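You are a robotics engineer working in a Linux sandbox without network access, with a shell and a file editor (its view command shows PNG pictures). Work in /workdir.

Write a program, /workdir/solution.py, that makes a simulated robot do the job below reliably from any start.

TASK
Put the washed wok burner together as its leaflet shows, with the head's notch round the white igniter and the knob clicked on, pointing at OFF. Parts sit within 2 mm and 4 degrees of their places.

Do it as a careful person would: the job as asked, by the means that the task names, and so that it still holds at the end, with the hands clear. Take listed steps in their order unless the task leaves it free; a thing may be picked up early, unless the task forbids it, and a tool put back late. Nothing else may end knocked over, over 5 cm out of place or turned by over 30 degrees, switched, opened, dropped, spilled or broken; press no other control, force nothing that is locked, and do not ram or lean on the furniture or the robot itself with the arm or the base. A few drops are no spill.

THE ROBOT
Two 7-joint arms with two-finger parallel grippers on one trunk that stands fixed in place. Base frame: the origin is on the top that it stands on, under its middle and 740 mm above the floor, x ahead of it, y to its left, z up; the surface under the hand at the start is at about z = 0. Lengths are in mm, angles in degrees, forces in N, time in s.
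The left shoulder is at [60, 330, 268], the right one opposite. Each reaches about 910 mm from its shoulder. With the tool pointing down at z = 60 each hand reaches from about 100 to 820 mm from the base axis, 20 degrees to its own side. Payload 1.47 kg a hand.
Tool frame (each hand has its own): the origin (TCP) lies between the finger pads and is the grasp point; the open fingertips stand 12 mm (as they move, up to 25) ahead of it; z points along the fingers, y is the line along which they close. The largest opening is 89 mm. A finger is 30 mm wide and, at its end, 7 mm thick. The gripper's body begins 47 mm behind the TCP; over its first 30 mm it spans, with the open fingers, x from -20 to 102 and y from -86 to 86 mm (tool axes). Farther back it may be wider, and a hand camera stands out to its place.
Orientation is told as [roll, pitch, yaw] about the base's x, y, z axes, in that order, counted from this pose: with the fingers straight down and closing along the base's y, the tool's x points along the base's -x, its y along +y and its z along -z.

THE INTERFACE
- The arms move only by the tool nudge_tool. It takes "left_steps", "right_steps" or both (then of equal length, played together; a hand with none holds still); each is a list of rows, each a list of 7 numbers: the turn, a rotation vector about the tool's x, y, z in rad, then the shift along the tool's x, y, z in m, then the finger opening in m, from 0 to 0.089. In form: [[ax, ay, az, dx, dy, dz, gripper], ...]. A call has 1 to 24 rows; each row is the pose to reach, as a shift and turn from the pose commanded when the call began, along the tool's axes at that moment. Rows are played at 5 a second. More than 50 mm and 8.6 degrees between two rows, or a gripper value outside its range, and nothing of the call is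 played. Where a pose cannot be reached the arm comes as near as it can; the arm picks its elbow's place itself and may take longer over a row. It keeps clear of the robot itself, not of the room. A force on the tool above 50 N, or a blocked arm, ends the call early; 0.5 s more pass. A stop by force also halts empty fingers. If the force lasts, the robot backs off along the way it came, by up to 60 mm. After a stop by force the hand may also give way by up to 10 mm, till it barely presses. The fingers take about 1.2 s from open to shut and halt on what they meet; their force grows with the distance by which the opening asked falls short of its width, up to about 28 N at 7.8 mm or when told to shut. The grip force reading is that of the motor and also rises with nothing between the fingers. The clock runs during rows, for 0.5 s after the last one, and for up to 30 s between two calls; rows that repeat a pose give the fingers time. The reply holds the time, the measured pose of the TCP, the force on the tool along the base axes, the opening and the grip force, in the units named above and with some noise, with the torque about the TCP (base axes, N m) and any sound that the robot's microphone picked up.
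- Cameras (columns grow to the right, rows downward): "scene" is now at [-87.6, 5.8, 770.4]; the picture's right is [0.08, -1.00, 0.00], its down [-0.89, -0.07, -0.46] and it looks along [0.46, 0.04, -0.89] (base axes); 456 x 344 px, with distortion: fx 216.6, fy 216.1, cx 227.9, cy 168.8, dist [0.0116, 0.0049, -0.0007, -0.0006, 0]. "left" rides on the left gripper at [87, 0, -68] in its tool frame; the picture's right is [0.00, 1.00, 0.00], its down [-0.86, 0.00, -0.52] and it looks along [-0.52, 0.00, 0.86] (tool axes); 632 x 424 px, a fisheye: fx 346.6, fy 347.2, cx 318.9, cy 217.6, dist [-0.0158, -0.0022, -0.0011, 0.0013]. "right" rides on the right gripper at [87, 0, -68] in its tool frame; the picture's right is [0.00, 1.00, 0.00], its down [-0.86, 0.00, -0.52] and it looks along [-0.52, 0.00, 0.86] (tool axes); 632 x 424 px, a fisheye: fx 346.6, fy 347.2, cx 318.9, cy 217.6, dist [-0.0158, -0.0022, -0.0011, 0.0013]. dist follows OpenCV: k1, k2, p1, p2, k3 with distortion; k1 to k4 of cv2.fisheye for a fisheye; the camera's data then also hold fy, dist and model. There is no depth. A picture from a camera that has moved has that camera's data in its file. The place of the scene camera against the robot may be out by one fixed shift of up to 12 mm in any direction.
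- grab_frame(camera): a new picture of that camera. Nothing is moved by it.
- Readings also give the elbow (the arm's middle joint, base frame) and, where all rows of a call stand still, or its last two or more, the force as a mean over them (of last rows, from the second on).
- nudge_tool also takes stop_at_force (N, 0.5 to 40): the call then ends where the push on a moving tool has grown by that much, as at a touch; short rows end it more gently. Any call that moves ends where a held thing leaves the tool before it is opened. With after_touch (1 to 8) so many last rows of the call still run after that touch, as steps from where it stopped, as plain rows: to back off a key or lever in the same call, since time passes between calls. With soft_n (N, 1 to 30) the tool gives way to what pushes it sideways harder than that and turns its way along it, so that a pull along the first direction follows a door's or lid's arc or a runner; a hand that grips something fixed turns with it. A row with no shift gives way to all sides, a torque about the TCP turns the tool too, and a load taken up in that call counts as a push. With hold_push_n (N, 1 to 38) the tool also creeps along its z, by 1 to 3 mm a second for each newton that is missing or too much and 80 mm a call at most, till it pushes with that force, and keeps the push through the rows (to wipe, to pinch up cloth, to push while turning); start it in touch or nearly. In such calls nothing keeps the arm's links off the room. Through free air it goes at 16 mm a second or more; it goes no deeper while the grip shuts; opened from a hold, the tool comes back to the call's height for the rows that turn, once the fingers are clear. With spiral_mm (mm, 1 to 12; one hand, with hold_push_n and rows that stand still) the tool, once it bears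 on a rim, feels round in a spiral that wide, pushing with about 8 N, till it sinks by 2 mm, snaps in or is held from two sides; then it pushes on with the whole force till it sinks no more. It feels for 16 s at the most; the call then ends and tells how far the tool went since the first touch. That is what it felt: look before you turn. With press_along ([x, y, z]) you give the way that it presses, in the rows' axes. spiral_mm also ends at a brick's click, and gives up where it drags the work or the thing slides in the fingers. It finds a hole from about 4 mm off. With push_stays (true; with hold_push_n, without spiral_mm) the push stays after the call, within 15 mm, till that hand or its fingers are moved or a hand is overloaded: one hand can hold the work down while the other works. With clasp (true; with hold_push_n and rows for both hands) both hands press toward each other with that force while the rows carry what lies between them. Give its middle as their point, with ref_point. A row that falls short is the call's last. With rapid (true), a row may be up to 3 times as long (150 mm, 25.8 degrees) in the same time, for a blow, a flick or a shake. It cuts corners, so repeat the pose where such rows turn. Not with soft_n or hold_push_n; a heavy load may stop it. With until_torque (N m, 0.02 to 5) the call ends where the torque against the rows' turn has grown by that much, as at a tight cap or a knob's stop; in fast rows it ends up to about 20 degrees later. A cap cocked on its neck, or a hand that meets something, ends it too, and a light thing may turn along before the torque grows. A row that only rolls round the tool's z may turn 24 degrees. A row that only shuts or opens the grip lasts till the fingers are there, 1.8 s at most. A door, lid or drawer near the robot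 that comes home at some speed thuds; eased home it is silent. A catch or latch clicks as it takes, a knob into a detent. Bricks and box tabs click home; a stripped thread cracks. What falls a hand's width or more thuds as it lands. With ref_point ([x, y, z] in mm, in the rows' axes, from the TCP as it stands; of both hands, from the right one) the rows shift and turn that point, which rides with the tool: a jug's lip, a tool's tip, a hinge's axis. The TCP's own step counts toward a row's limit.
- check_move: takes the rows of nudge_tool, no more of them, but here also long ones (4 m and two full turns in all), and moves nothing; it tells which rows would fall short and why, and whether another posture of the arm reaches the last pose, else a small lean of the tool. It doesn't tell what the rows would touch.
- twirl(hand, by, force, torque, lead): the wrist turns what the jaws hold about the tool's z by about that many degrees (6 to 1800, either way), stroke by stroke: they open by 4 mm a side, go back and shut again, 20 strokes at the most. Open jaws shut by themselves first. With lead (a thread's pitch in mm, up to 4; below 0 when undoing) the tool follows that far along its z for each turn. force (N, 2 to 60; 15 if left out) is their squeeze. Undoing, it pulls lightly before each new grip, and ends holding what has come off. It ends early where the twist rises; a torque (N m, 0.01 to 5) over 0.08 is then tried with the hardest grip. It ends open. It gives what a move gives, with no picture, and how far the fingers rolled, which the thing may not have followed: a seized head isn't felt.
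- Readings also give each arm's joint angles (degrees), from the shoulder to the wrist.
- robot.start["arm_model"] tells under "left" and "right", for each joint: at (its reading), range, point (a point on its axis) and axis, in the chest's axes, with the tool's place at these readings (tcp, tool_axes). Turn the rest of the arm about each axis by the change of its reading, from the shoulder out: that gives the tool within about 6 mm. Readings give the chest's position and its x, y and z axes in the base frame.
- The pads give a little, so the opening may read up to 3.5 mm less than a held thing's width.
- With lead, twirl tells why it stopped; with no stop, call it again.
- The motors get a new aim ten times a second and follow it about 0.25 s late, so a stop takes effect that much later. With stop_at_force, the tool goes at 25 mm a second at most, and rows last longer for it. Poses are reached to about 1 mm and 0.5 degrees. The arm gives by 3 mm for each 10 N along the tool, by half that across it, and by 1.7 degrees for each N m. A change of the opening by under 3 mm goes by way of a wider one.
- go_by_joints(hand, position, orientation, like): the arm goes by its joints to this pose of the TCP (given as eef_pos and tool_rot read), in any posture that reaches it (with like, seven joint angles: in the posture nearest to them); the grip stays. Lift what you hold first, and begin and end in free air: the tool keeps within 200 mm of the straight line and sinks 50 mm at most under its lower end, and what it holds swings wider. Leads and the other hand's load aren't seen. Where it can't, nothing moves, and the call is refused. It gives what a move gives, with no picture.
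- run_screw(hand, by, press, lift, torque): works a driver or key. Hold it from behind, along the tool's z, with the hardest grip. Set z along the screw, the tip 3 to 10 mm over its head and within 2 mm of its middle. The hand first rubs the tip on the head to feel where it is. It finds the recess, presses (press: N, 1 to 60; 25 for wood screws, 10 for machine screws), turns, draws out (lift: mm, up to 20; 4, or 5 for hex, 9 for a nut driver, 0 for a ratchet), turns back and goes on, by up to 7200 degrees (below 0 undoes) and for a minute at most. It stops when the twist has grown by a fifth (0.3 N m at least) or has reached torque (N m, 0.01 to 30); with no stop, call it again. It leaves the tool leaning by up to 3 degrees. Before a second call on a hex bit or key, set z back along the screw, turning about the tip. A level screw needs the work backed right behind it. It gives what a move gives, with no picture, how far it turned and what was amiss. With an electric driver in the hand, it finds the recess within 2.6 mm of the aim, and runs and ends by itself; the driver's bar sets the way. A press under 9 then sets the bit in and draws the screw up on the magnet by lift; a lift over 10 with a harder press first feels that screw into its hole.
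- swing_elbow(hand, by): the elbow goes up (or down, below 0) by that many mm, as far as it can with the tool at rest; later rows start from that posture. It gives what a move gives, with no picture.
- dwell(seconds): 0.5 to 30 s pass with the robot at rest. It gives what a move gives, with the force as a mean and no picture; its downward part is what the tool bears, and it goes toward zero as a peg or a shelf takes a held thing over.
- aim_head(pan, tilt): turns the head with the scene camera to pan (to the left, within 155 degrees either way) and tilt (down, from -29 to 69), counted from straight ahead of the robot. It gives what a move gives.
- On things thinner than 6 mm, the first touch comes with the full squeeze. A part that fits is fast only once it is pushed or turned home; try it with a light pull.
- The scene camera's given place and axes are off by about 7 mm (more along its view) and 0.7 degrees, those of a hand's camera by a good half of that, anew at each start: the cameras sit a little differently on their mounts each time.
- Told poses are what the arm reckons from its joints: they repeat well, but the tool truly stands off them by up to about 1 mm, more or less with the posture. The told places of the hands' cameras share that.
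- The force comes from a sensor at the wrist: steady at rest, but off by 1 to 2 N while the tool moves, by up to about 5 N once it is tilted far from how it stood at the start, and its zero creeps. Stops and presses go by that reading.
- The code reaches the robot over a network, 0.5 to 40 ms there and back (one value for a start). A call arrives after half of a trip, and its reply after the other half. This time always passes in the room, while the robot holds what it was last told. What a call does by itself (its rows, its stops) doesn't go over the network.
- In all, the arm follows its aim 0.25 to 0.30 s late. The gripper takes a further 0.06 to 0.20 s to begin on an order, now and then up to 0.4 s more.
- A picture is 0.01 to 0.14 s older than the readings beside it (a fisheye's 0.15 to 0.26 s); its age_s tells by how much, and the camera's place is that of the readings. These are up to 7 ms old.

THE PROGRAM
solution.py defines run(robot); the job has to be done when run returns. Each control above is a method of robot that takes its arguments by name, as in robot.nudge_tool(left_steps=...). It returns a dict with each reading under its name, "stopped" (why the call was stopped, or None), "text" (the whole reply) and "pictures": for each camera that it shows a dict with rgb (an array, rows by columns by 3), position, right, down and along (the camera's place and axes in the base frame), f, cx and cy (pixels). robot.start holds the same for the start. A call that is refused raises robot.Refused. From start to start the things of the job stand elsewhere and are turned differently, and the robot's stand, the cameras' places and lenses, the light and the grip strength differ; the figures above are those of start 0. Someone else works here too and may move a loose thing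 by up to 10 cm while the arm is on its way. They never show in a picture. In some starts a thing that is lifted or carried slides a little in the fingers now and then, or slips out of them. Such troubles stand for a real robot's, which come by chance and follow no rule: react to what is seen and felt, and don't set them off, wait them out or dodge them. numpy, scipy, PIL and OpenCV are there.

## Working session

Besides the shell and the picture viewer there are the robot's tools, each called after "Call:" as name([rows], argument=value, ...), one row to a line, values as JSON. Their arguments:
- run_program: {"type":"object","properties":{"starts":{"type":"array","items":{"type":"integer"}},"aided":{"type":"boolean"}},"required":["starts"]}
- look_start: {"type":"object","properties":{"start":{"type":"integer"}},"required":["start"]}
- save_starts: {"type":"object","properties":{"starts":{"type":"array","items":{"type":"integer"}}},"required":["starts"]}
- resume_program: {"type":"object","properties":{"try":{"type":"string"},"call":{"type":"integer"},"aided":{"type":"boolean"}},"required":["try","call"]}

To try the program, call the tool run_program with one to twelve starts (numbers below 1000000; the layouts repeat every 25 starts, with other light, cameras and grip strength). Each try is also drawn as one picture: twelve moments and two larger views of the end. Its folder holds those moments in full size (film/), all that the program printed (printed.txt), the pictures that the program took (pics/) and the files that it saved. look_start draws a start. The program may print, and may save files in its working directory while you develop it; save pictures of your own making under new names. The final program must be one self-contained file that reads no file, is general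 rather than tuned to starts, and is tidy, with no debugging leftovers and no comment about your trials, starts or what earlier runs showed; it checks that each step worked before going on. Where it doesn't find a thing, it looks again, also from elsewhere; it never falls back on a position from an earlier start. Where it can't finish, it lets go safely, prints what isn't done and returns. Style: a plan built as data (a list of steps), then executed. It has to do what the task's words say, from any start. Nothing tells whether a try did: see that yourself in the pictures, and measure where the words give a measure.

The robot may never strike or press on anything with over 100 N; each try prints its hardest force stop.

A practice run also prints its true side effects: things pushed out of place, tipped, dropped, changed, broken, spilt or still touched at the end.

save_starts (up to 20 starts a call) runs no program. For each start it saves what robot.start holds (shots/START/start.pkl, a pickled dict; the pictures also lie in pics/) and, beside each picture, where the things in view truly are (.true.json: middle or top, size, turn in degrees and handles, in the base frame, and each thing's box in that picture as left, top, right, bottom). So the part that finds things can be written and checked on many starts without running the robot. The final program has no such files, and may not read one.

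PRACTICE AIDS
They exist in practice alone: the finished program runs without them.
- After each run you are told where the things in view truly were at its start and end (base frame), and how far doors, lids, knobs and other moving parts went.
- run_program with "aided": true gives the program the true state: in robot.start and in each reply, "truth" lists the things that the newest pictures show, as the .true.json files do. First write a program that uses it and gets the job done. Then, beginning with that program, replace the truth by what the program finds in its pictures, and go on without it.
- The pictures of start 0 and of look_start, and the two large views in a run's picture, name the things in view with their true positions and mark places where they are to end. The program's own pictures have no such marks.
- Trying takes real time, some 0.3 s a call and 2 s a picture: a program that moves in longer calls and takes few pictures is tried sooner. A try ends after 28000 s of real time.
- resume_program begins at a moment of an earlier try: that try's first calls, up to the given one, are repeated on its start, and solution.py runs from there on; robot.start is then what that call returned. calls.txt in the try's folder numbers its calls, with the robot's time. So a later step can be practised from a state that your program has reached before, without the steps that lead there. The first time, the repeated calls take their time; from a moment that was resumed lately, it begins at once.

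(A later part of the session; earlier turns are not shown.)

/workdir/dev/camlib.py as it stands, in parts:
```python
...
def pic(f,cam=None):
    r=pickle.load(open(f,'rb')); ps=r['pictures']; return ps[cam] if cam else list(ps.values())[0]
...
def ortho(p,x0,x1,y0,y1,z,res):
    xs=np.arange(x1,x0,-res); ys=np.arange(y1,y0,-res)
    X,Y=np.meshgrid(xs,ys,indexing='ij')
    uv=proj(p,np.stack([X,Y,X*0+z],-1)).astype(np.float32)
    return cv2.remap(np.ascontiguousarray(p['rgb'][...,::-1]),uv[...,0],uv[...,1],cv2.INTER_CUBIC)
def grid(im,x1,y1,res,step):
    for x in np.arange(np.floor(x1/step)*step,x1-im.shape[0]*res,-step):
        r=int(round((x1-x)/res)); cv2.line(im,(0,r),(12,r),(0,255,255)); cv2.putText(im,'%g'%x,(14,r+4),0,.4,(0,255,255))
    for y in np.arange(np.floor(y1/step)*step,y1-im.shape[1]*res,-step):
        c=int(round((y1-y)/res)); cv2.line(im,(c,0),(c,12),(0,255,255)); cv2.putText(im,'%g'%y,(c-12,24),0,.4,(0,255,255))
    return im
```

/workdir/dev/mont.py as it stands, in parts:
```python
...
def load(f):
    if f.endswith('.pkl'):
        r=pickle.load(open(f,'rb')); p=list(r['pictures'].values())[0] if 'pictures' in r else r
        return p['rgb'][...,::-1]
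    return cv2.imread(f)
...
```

View /workdir/pics/a.png

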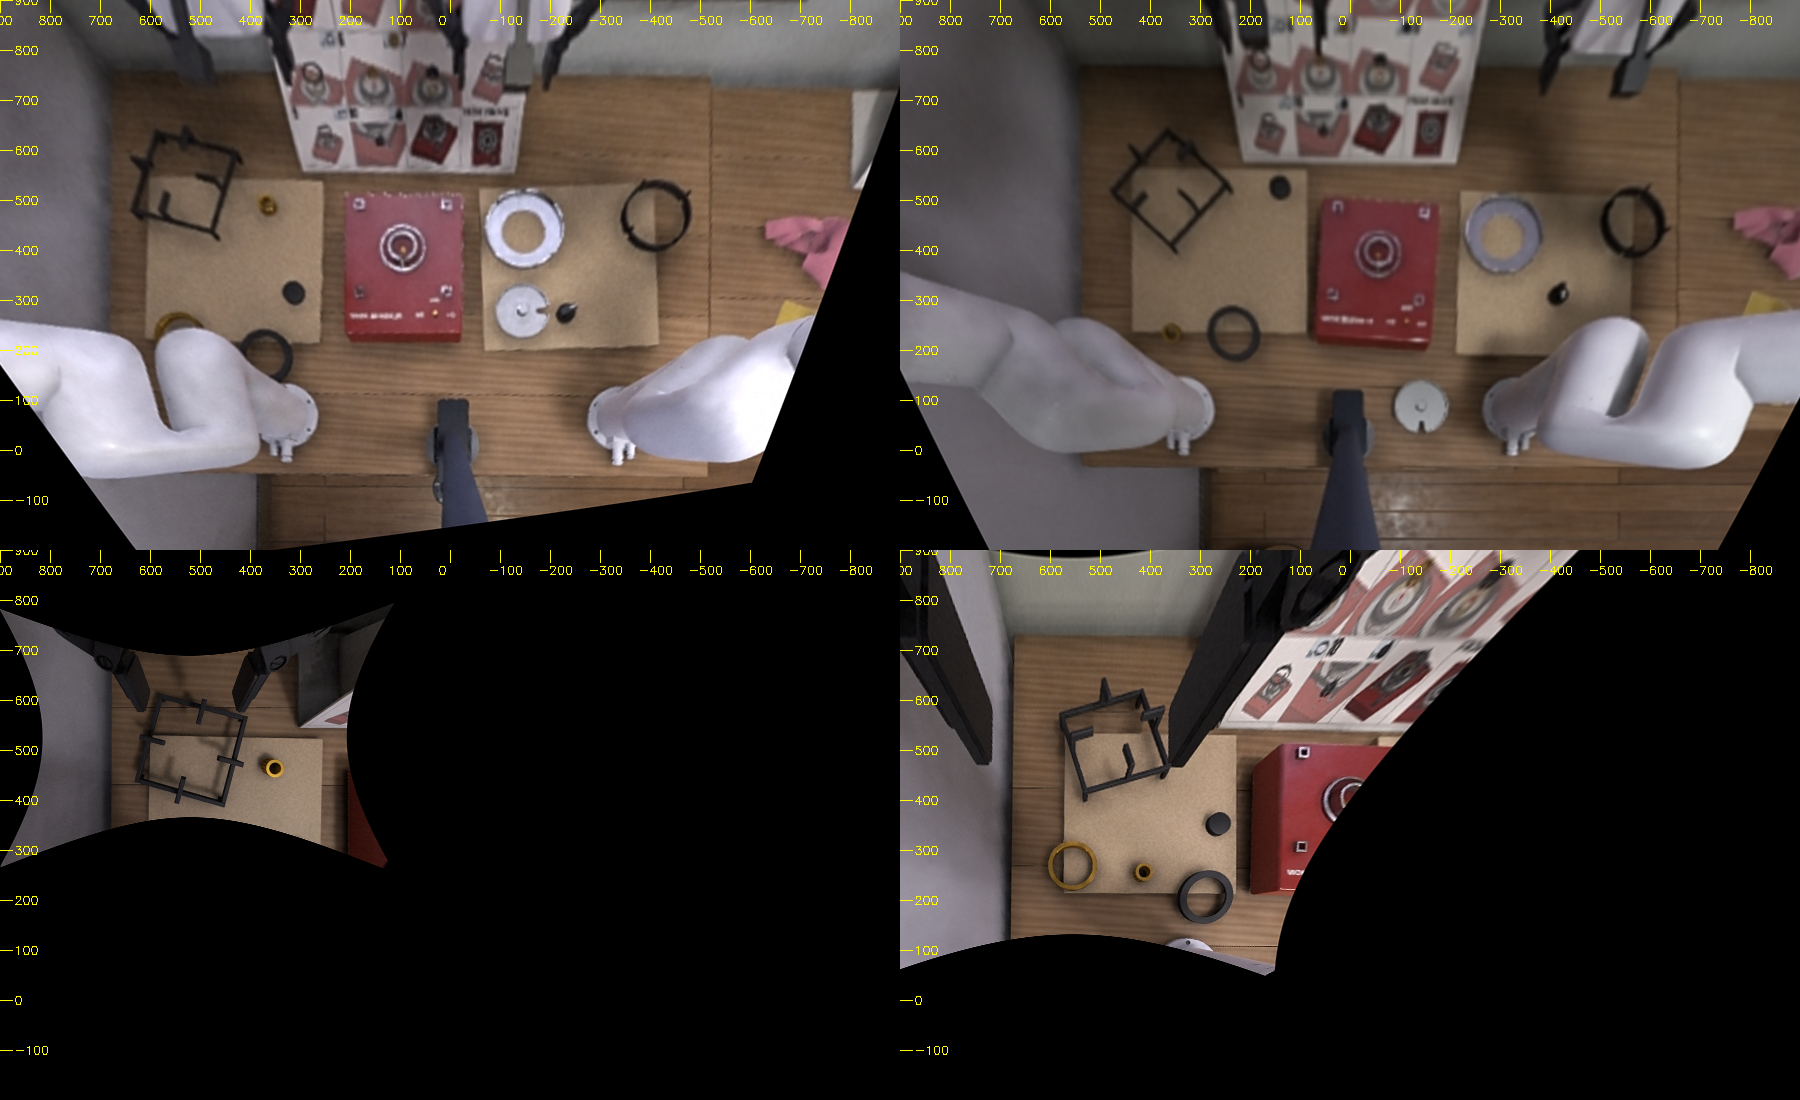

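```bash
cd /workdir; cat > dev/kin.py <<'E'
import numpy as np
import cv2
from scipy import ndimage
from scipy.spatial.transform import Rotation

# ---------------------------------------------------------------- poses

UP = np.array([0.0, 0.0, 1.0])
TOOL_DOWN = np.diag([-1.0, 1.0, -1.0])


def pose(rot=np.eye(3), pos=(0, 0, 0)):
    out = np.eye(4)
    out[:3, :3], out[:3, 3] = rot, pos
    return out


def shift(x=0.0, y=0.0, z=0.0):
    return pose(pos=(x, y, z))


def spin(axis, degrees):
    """Rotation matrices about one axis (0, 1, 2 for x, y, z), for any array of angles."""
    angle = np.radians(degrees)
    i, j = (axis + 1) % 3, (axis + 2) % 3
    out = np.zeros(np.shape(angle) + (3, 3))
    out[..., axis, axis] = 1
    out[..., i, i] = out[..., j, j] = np.cos(angle)
    out[..., j, i], out[..., i, j] = np.sin(angle), -np.sin(angle)
    return out


def turn(axis, degrees):
    return pose(spin(axis, degrees))


def inverse(frame):
    return pose(frame[:3, :3].T, -frame[:3, :3].T @ frame[:3, 3])


def apply(frame, points):
    return np.asarray(points, float) @ frame[:3, :3].T + frame[:3, 3]


def from_twist(twist):
    return pose(Rotation.from_rotvec(twist[3:]).as_matrix(), twist[:3])


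def to_twist(frame):
    return np.r_[frame[:3, 3], Rotation.from_matrix(frame[:3, :3]).as_rotvec()]


def unit(vectors):
    return vectors / (np.linalg.norm(vectors, axis=-1, keepdims=True) + 1e-12)


def wrap(degrees, period=360.0):
    return (degrees + period / 2) % period - period / 2


def yaw_of(frame):
    return np.degrees(np.arctan2(frame[1, 0] - frame[0, 1], frame[0, 0] + frame[1, 1]))


def tilt_of(frame):
    return np.degrees(np.arccos(np.clip(abs(frame[2, 2]), 0, 1)))


def distance(a, b):
    return np.linalg.norm(a[:3, 3] - b[:3, 3])


# ---------------------------------------------------------------- the arm's geometry

JOINT_AXES = (2, 1, 2, 1, 2, 1, 2)
LINKS = np.array([[0, 0, 0], [0, 0, 0], [52.5, 0, 293], [-77.5, 0, 342.5],
                  [0, 0, 0], [-76, 0, 97], [0, 0, 149.8]])
FLANGE_TO_TOOL = np.diag([-1.0, -1.0, 1.0])
JOINT_SIGNS = {'left': np.array([-1, 1, -1, 1, -1, 1, -1]), 'right': np.ones(7)}
# Balls that enclose the links: link, x, y, z, radius.
LINK_BALLS = np.array(
    [[1, 0, y, z, 52] for y in (-40, 40) for z in (0, 70)] + [[2, 0, 0, z, 50] for z in (140, 210)]
    + [[3, x, y, z, 50] for y in (-45, 45) for x, z in ((0, 0), (-55, 30))]
    + [[3, -77.5, 0, z, 45] for z in (70, 120, 170, 220)]
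    + [[4, 0, y, z, r] for y in (-42, 42) for z, r in ((0, 44), (-60, 30))]
    + [[5, -76, 0, z, 44] for z in (0, 45, 90)] + [[5, -35, 0, 0, 42]], float)


class Chain:
    """Forward and inverse kinematics of one arm."""

    def __init__(self, side, start):
        model = start['arm_model'][side]
        self.shoulder = np.add(model['point'][0], start['chest position'])
        self.low, self.high = np.array(model['range'], float).T
        self.signs = JOINT_SIGNS[side]

    def frames(self, joints):
        joints = np.atleast_2d(joints) * self.signs
        rot, pos, out = np.eye(3), np.tile(self.shoulder, (len(joints), 1)), []
        for i, axis in enumerate(JOINT_AXES):
            rot = rot @ spin(axis, joints[:, i])
            out.append((rot, pos))
            pos = pos + rot @ LINKS[i]
        return out + [(rot @ FLANGE_TO_TOOL, pos)]

    def tool(self, joints):
        rot, pos = self.frames(joints)[-1]
        return pose(rot[0], pos[0])

    def balls(self, frames):
        return np.stack([frames[int(b[0])][0] @ b[1:4] + frames[int(b[0])][1] for b in LINK_BALLS], 1)

    def margin(self, joints):
        return np.minimum(joints - self.low, self.high - joints).min(-1)

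    def postures(self, tool, step=5.0):
        """All postures that reach a tool pose, with the last joint swept in steps."""
        q7 = np.arange(self.low[6], self.high[6], step)
        r6 = tool[:3, :3] @ FLANGE_TO_TOOL @ spin(2, -q7)
        wrist = tool[:3, 3] - self.shoulder - r6 @ (LINKS[5] + LINKS[6])
        upper, fore = np.linalg.norm(LINKS[2:4], axis=1)
        bend = ((wrist ** 2).sum(1) - upper ** 2 - fore ** 2) / (2 * upper * fore)
        straight = np.degrees(np.arccos(unit(LINKS[2]) @ unit(LINKS[3])))
        q4 = straight + np.degrees(np.arccos(np.clip(bend, -1, 1)))
        v = spin(1, -q4) @ LINKS[2] + LINKS[3]
        u = np.einsum('nji,nj->ni', r6, wrist)
        sine = -u[:, 1] / v[:, 0]
        solvable = (abs(bend) < 0.985) & (abs(sine) < 1)
        first = np.degrees(np.arcsin(np.clip(sine, -1, 1)))
        out = []
        for q5 in (first, 180 - first):
            q6 = np.degrees(np.arctan2(v[:, 0] * np.cos(np.radians(q5)), v[:, 2]) - np.arctan2(u[:, 0], u[:, 2]))
            r3 = r6 @ spin(1, -q6) @ spin(2, -q5) @ spin(1, -q4)
            for s in (1, -1):
                q1 = np.degrees(np.arctan2(s * r3[:, 1, 2], s * r3[:, 0, 2]))
                q2 = s * np.degrees(np.arccos(np.clip(r3[:, 2, 2], -1, 1)))
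                q3 = np.degrees(np.arctan2(s * r3[:, 2, 1], -s * r3[:, 2, 0]))
                out.append(np.stack([q1, q2, q3, q4, wrap(q5), wrap(q6), q7], 1)[solvable] * self.signs)
        out = np.concatenate(out)
        return out[self.margin(out) > 2]
E
python3 - <<'E'
import sys; sys.path.insert(0,'dev')
from kin import *
import pickle,time
np.set_printoptions(precision=1, suppress=True, linewidth=150)
for i in (0,4,9):
    s=pickle.load(open(f'shots/{i}/start.pkl','rb'))
    for side in ('left','right'):
        c=Chain(side,s); q=np.array(s[side+'_joint angles']); T=c.tool(q)
        t=time.time(); Q=c.postures(T); t=time.time()-t
        err=max(np.abs(c.tool(x)-T).max() for x in Q)
        print(T[:3,3]-s[side+'_eef_pos'], len(Q), Q[np.abs(Q-q).max(1).argmin()], q, err, t)
s=pickle.load(open(f'shots/0/start.pkl','rb'))
c=Chain('left',s)
for yaw in (90,180,-90):
  Q=c.postures(pose(spin(2,yaw)@TOOL_DOWN,(300,330,30)),15)
  print(yaw); print(Q[(abs(Q[:,0])<100)&(abs(Q[:,4])<90)])
E
```

```text
[-0.2 -0.7 -0.2] 80 [  36.6  -18.2  -13.4  123.8   -4.2   74.1 -155. ] [  38.9  -18.4  -15.4  123.8   -4.9   74.2 -154.4] 5.5138116294983774e-12 0.0007505416870117188
[ 0.1 -0.2 -0.1] 90 [  57.7  -27.3  -20.7  121.    -9.4   84.9 -140. ] [  58.2  -27.4  -21.1  121.    -9.6   84.9 -139.8] 4.945377440890297e-12 0.0005500316619873047
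[ 0.  -0.1  0.5] 108 [-78.4 -34.7  -2.1 124.8  -1.1  90.1 100. ] [-76.2 -34.8  -3.6 124.8  -1.9  90.1 101. ] 4.547473508864641e-12 0.0005364418029785156
[ 0.2 -0.5  0.3] 64 [  34.3   -8.7    6.   110.3    0.9   78.3 -140. ] [  36.8   -8.7    3.7  110.3    0.5   78.3 -139.7] 4.206412995699793e-12 0.00041604042053222656
[-0.  -0.   0.5] 115 [  77.8  -52.9  -41.7  126.5  -32.4   96.8 -135. ] [  79.4  -54.   -42.1  126.3  -33.3   97.6 -133.9] 5.115907697472721e-12 0.0005326271057128906
[-0.4  0.3 -0.2] 46 [  -4.6    7.4   39.5   87.3   -4.6   86.9 -145. ] [  10.9    6.3   22.3   87.3   -2.3   86.8 -146.7] 2.3874235921539366e-12 0.00039124488830566406
90
[[  54.2  -35.8  -71.4  170.5  -60.2   39.7  -50. ]
 [  36.   -22.6  -48.1  173.2  -38.1   27.6  -65. ]
 [  14.4  -18.3  -19.6  174.8  -15.5   23.3  -80. ]
 [  -7.2  -17.9    9.8  175.     7.7   22.8  -95. ]
 [ -28.9  -20.6   38.9  173.9   30.6   25.6 -110. ]
 [ -48.8  -29.7   64.5  171.5   52.8   34.2 -125. ]
 [ -63.   -61.7   83.   168.2   77.    63.8 -140. ]]
180
[[ 54.2 -35.8 -71.4 170.5 -60.2  39.7  40. ]
 [ 36.  -22.6 -48.1 173.2 -38.1  27.6  25. ]
 [ 14.4 -18.3 -19.6 174.8 -15.5  23.3  10. ]
 [ -7.2 -17.9   9.8 175.    7.7  22.8  -5. ]
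 [-28.9 -20.6  38.9 173.9  30.6  25.6 -20. ]
 [-48.8 -29.7  64.5 171.5  52.8  34.2 -35. ]
 [-63.  -61.7  83.  168.2  77.   63.8 -50. ]]
-90
[[ 54.2 -35.8 -71.4 170.5 -60.2  39.7 130. ]
 [ 36.  -22.6 -48.1 173.2 -38.1  27.6 115. ]
 [ 14.4 -18.3 -19.6 174.8 -15.5  23.3 100. ]
 [ -7.2 -17.9   9.8 175.    7.7  22.8  85. ]
 [-28.9 -20.6  38.9 173.9  30.6  25.6  70. ]
 [-48.8 -29.7  64.5 171.5  52.8  34.2  55. ]
 [-63.  -61.7  83.  168.2  77.   63.8  40. ]]
```

```bash
cd /workdir; python3 - <<'E'
import sys; sys.path.insert(0,'dev')
from camlib import *
def crop(f,x,y,w=150,h=120,s=4):
    im=pic(f)['rgb'][::-1,::-1,::-1]
    return cv2.resize(np.ascontiguousarray(im[y:y+h,x:x+w]),None,fx=s,fy=s,interpolation=cv2.INTER_CUBIC)
R='runs/004_start1/'
a=[crop(R+'pan_3.pkl',270,290),crop(R+'pan_3.pkl',410,280),crop(R+'pan_3.pkl',0,170)]
b=[crop(R+'wok_2.pkl',340,180),crop(R+'wok_3.pkl',300,300),crop(R+'knob_3.pkl',250,195)]
c=[crop('runs/003_start0/body1.pkl',235,235),crop('runs/003_start0/body3.pkl',380,140),crop('runs/003_start0/leaf1.pkl',310,290)]
g=lambda im:(255*(im/255.)**0.7).astype(np.uint8)
cv2.imwrite('pics/a.png',g(np.vstack([np.hstack(a),np.hstack(b),np.hstack(c)])))
ims=[]
for i in range(20):
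    p=pic(f'shots/{i}/start.pkl','right'); ims.append(cv2.resize(np.ascontiguousarray(p['rgb'][::-1,::-1,::-1]),None,fx=.6,fy=.6,interpolation=cv2.INTER_AREA)); print(i,p['f'],p['cx'],p['cy'],p['fy'],p['dist'])
cv2.imwrite('pics/b.png',np.vstack([np.hstack(ims[r*5:r*5+5]) for r in range(4)]))
E
```

```text
0 346.6 318.9 217.6 347.2 [-0.0158 -0.0022 -0.0011  0.0013]
1 346.6 318.9 217.6 347.2 [-0.0158 -0.0022 -0.0011  0.0013]
2 346.6 318.9 217.6 347.2 [-0.0158 -0.0022 -0.0011  0.0013]
3 346.6 318.9 217.6 347.2 [-0.0158 -0.0022 -0.0011  0.0013]
4 346.6 318.9 217.6 347.2 [-0.0158 -0.0022 -0.0011  0.0013]
5 346.6 318.9 217.6 347.2 [-0.0158 -0.0022 -0.0011  0.0013]
6 346.6 318.9 217.6 347.2 [-0.0158 -0.0022 -0.0011  0.0013]
7 346.6 318.9 217.6 347.2 [-0.0158 -0.0022 -0.0011  0.0013]
8 346.6 318.9 217.6 347.2 [-0.0158 -0.0022 -0.0011  0.0013]
9 346.6 318.9 217.6 347.2 [-0.0158 -0.0022 -0.0011  0.0013]
10 346.6 318.9 217.6 347.2 [-0.0158 -0.0022 -0.0011  0.0013]
11 346.6 318.9 217.6 347.2 [-0.0158 -0.0022 -0.0011  0.0013]
12 346.6 318.9 217.6 347.2 [-0.0158 -0.0022 -0.0011  0.0013]
13 346.6 318.9 217.6 347.2 [-0.0158 -0.0022 -0.0011  0.0013]
14 346.6 318.9 217.6 347.2 [-0.0158 -0.0022 -0.0011  0.0013]
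15 346.6 318.9 217.6 347.2 [-0.0158 -0.0022 -0.0011  0.0013]
16 346.6 318.9 217.6 347.2 [-0.0158 -0.0022 -0.0011  0.0013]
17 346.6 318.9 217.6 347.2 [-0.0158 -0.0022 -0.0011  0.0013]
18 346.6 318.9 217.6 347.2 [-0.0158 -0.0022 -0.0011  0.0013]
19 346.6 318.9 217.6 347.2 [-0.0158 -0.0022 -0.0011  0.0013]
```

View /workdir/pics/a.png

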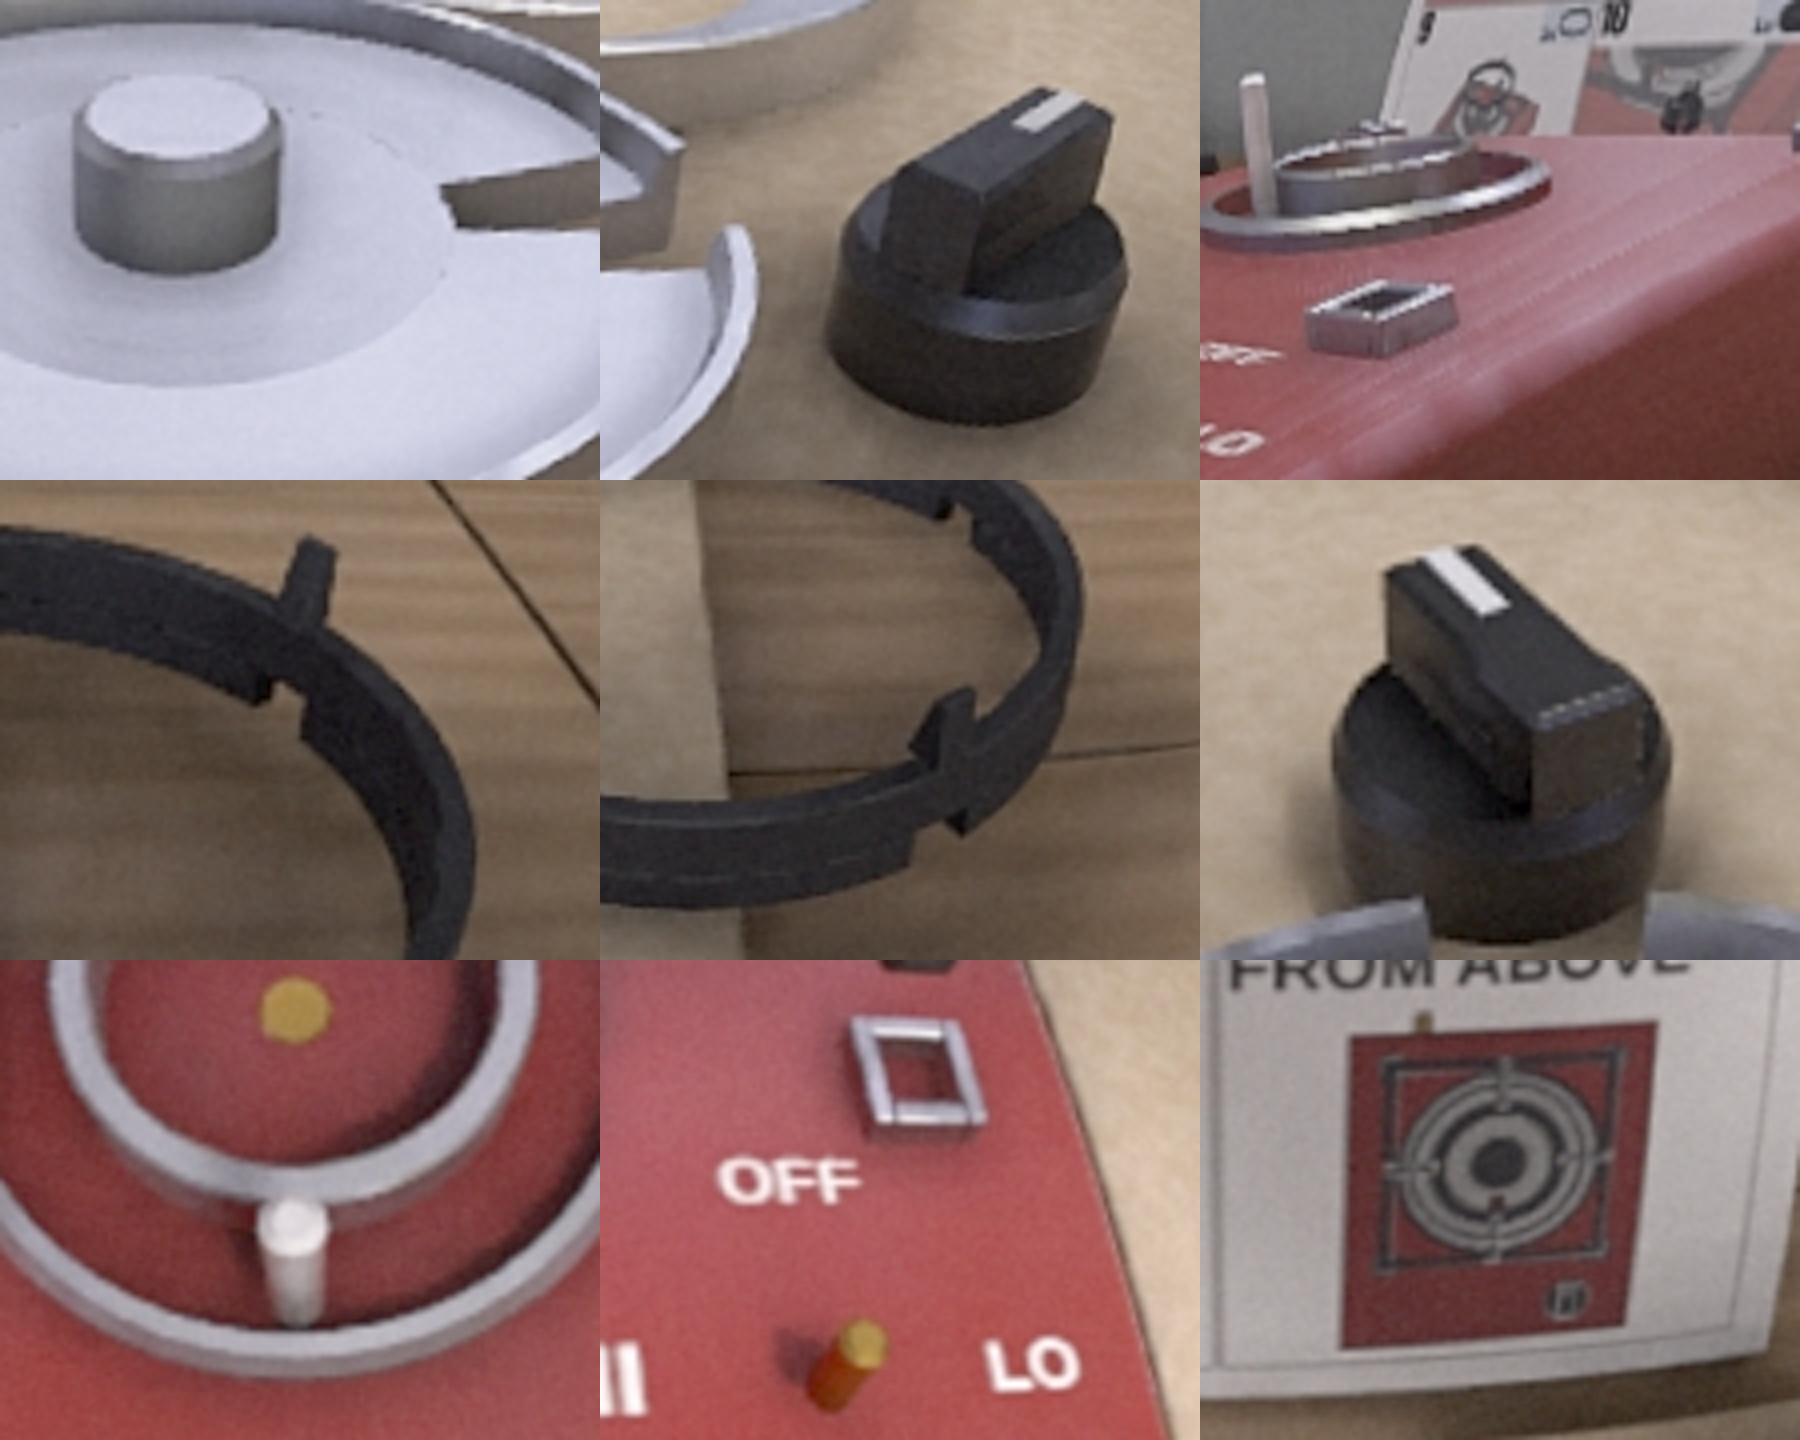

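View /workdir/pics/b.png

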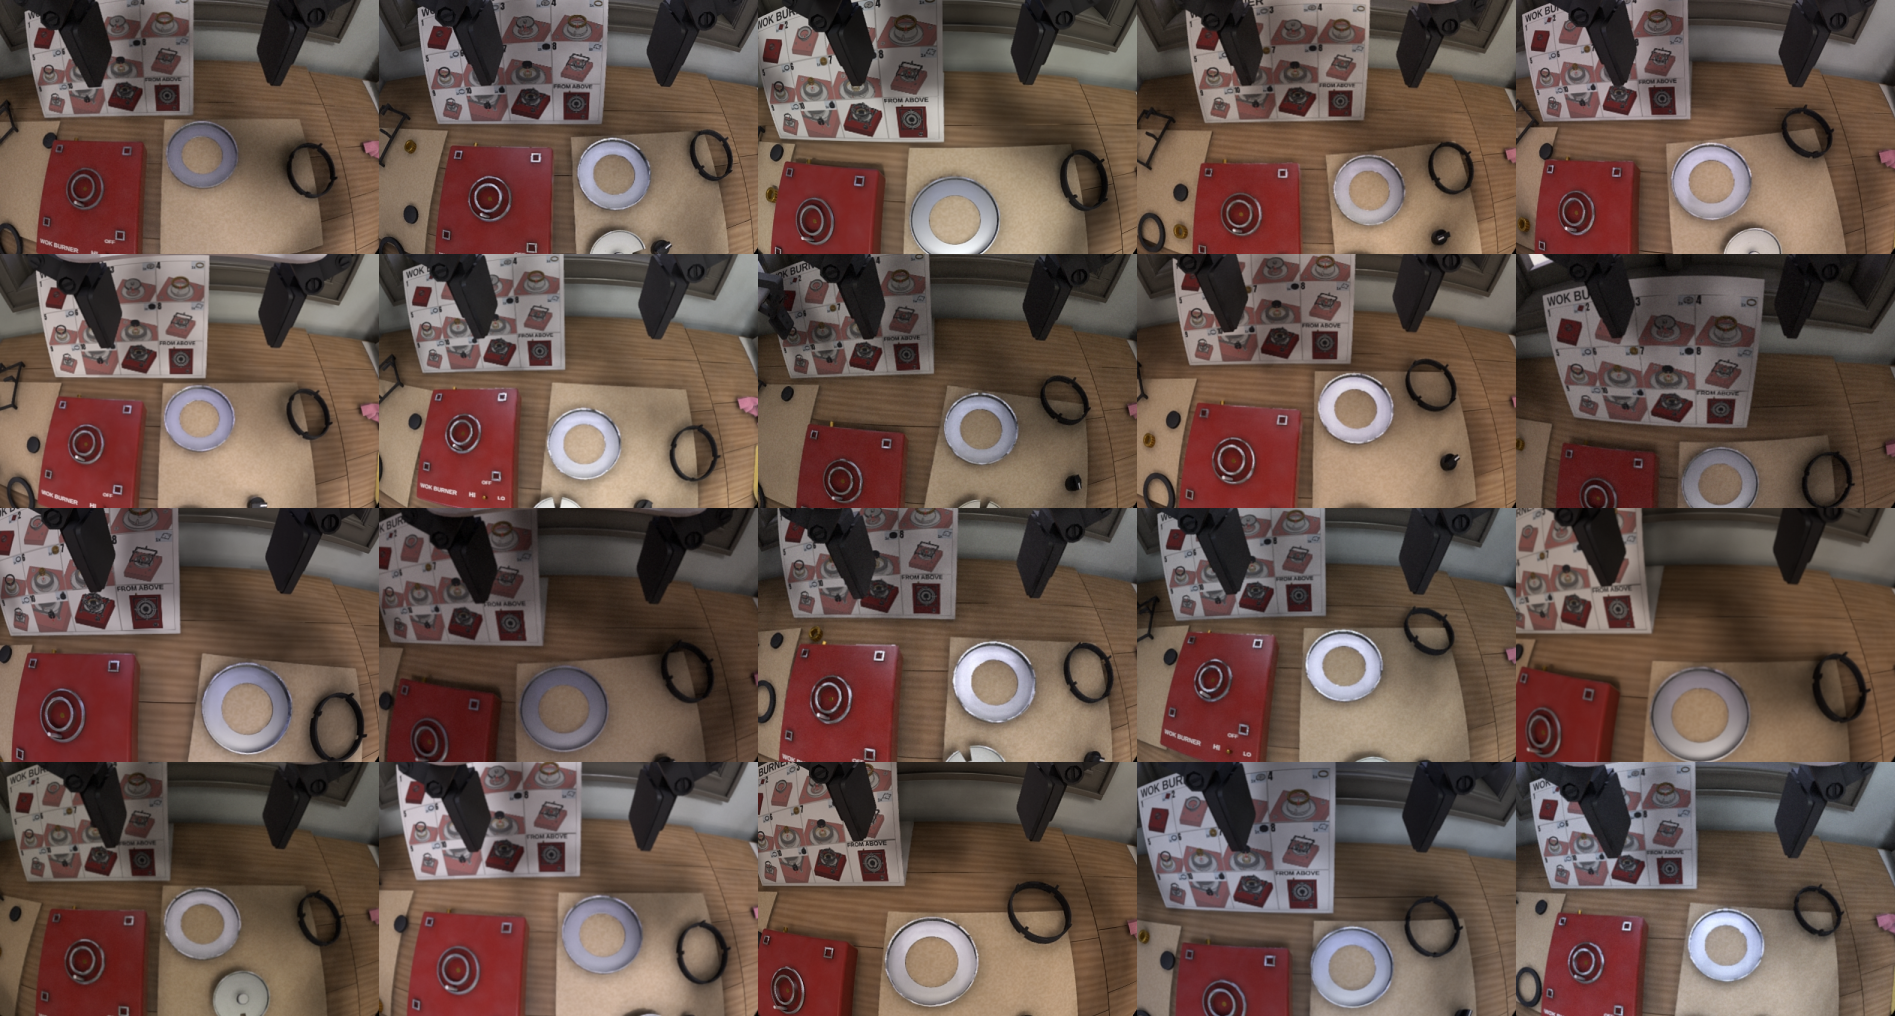

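```bash
cd /workdir; python3 - <<'E'
import sys; sys.path.insert(0,'dev')
from camlib import *
R='runs/004_start1/'
ims=[]
def o(f,cx,cy,z,half,res=None):
    res=res or half*2/600
    ims.append(cv2.resize(grid(ortho(pic(f),cx-half,cx+half,cy-half,cy+half,z,res),cx+half,cy+half,res,20 if half>50 else 10),(600,600)))
o('runs/003_start0/body0.pkl',345,40,60,160)
o('runs/003_start0/body2.pkl',345,40,60,160)
o('runs/003_start0/body1.pkl',345,40,60,160)
o(R+'head_0.pkl',259,-132,34,60)
o(R+'wok_0.pkl',452,-393,29,80)
o(R+'grate_0.pkl',504,520,60,120)
g=lambda im:(255*(im/255.)**0.7).astype(np.uint8)
cv2.imwrite('pics/a.png',g(np.vstack([np.hstack(ims[:3]),np.hstack(ims[3:])])))
E
```

```text
(no output)
```

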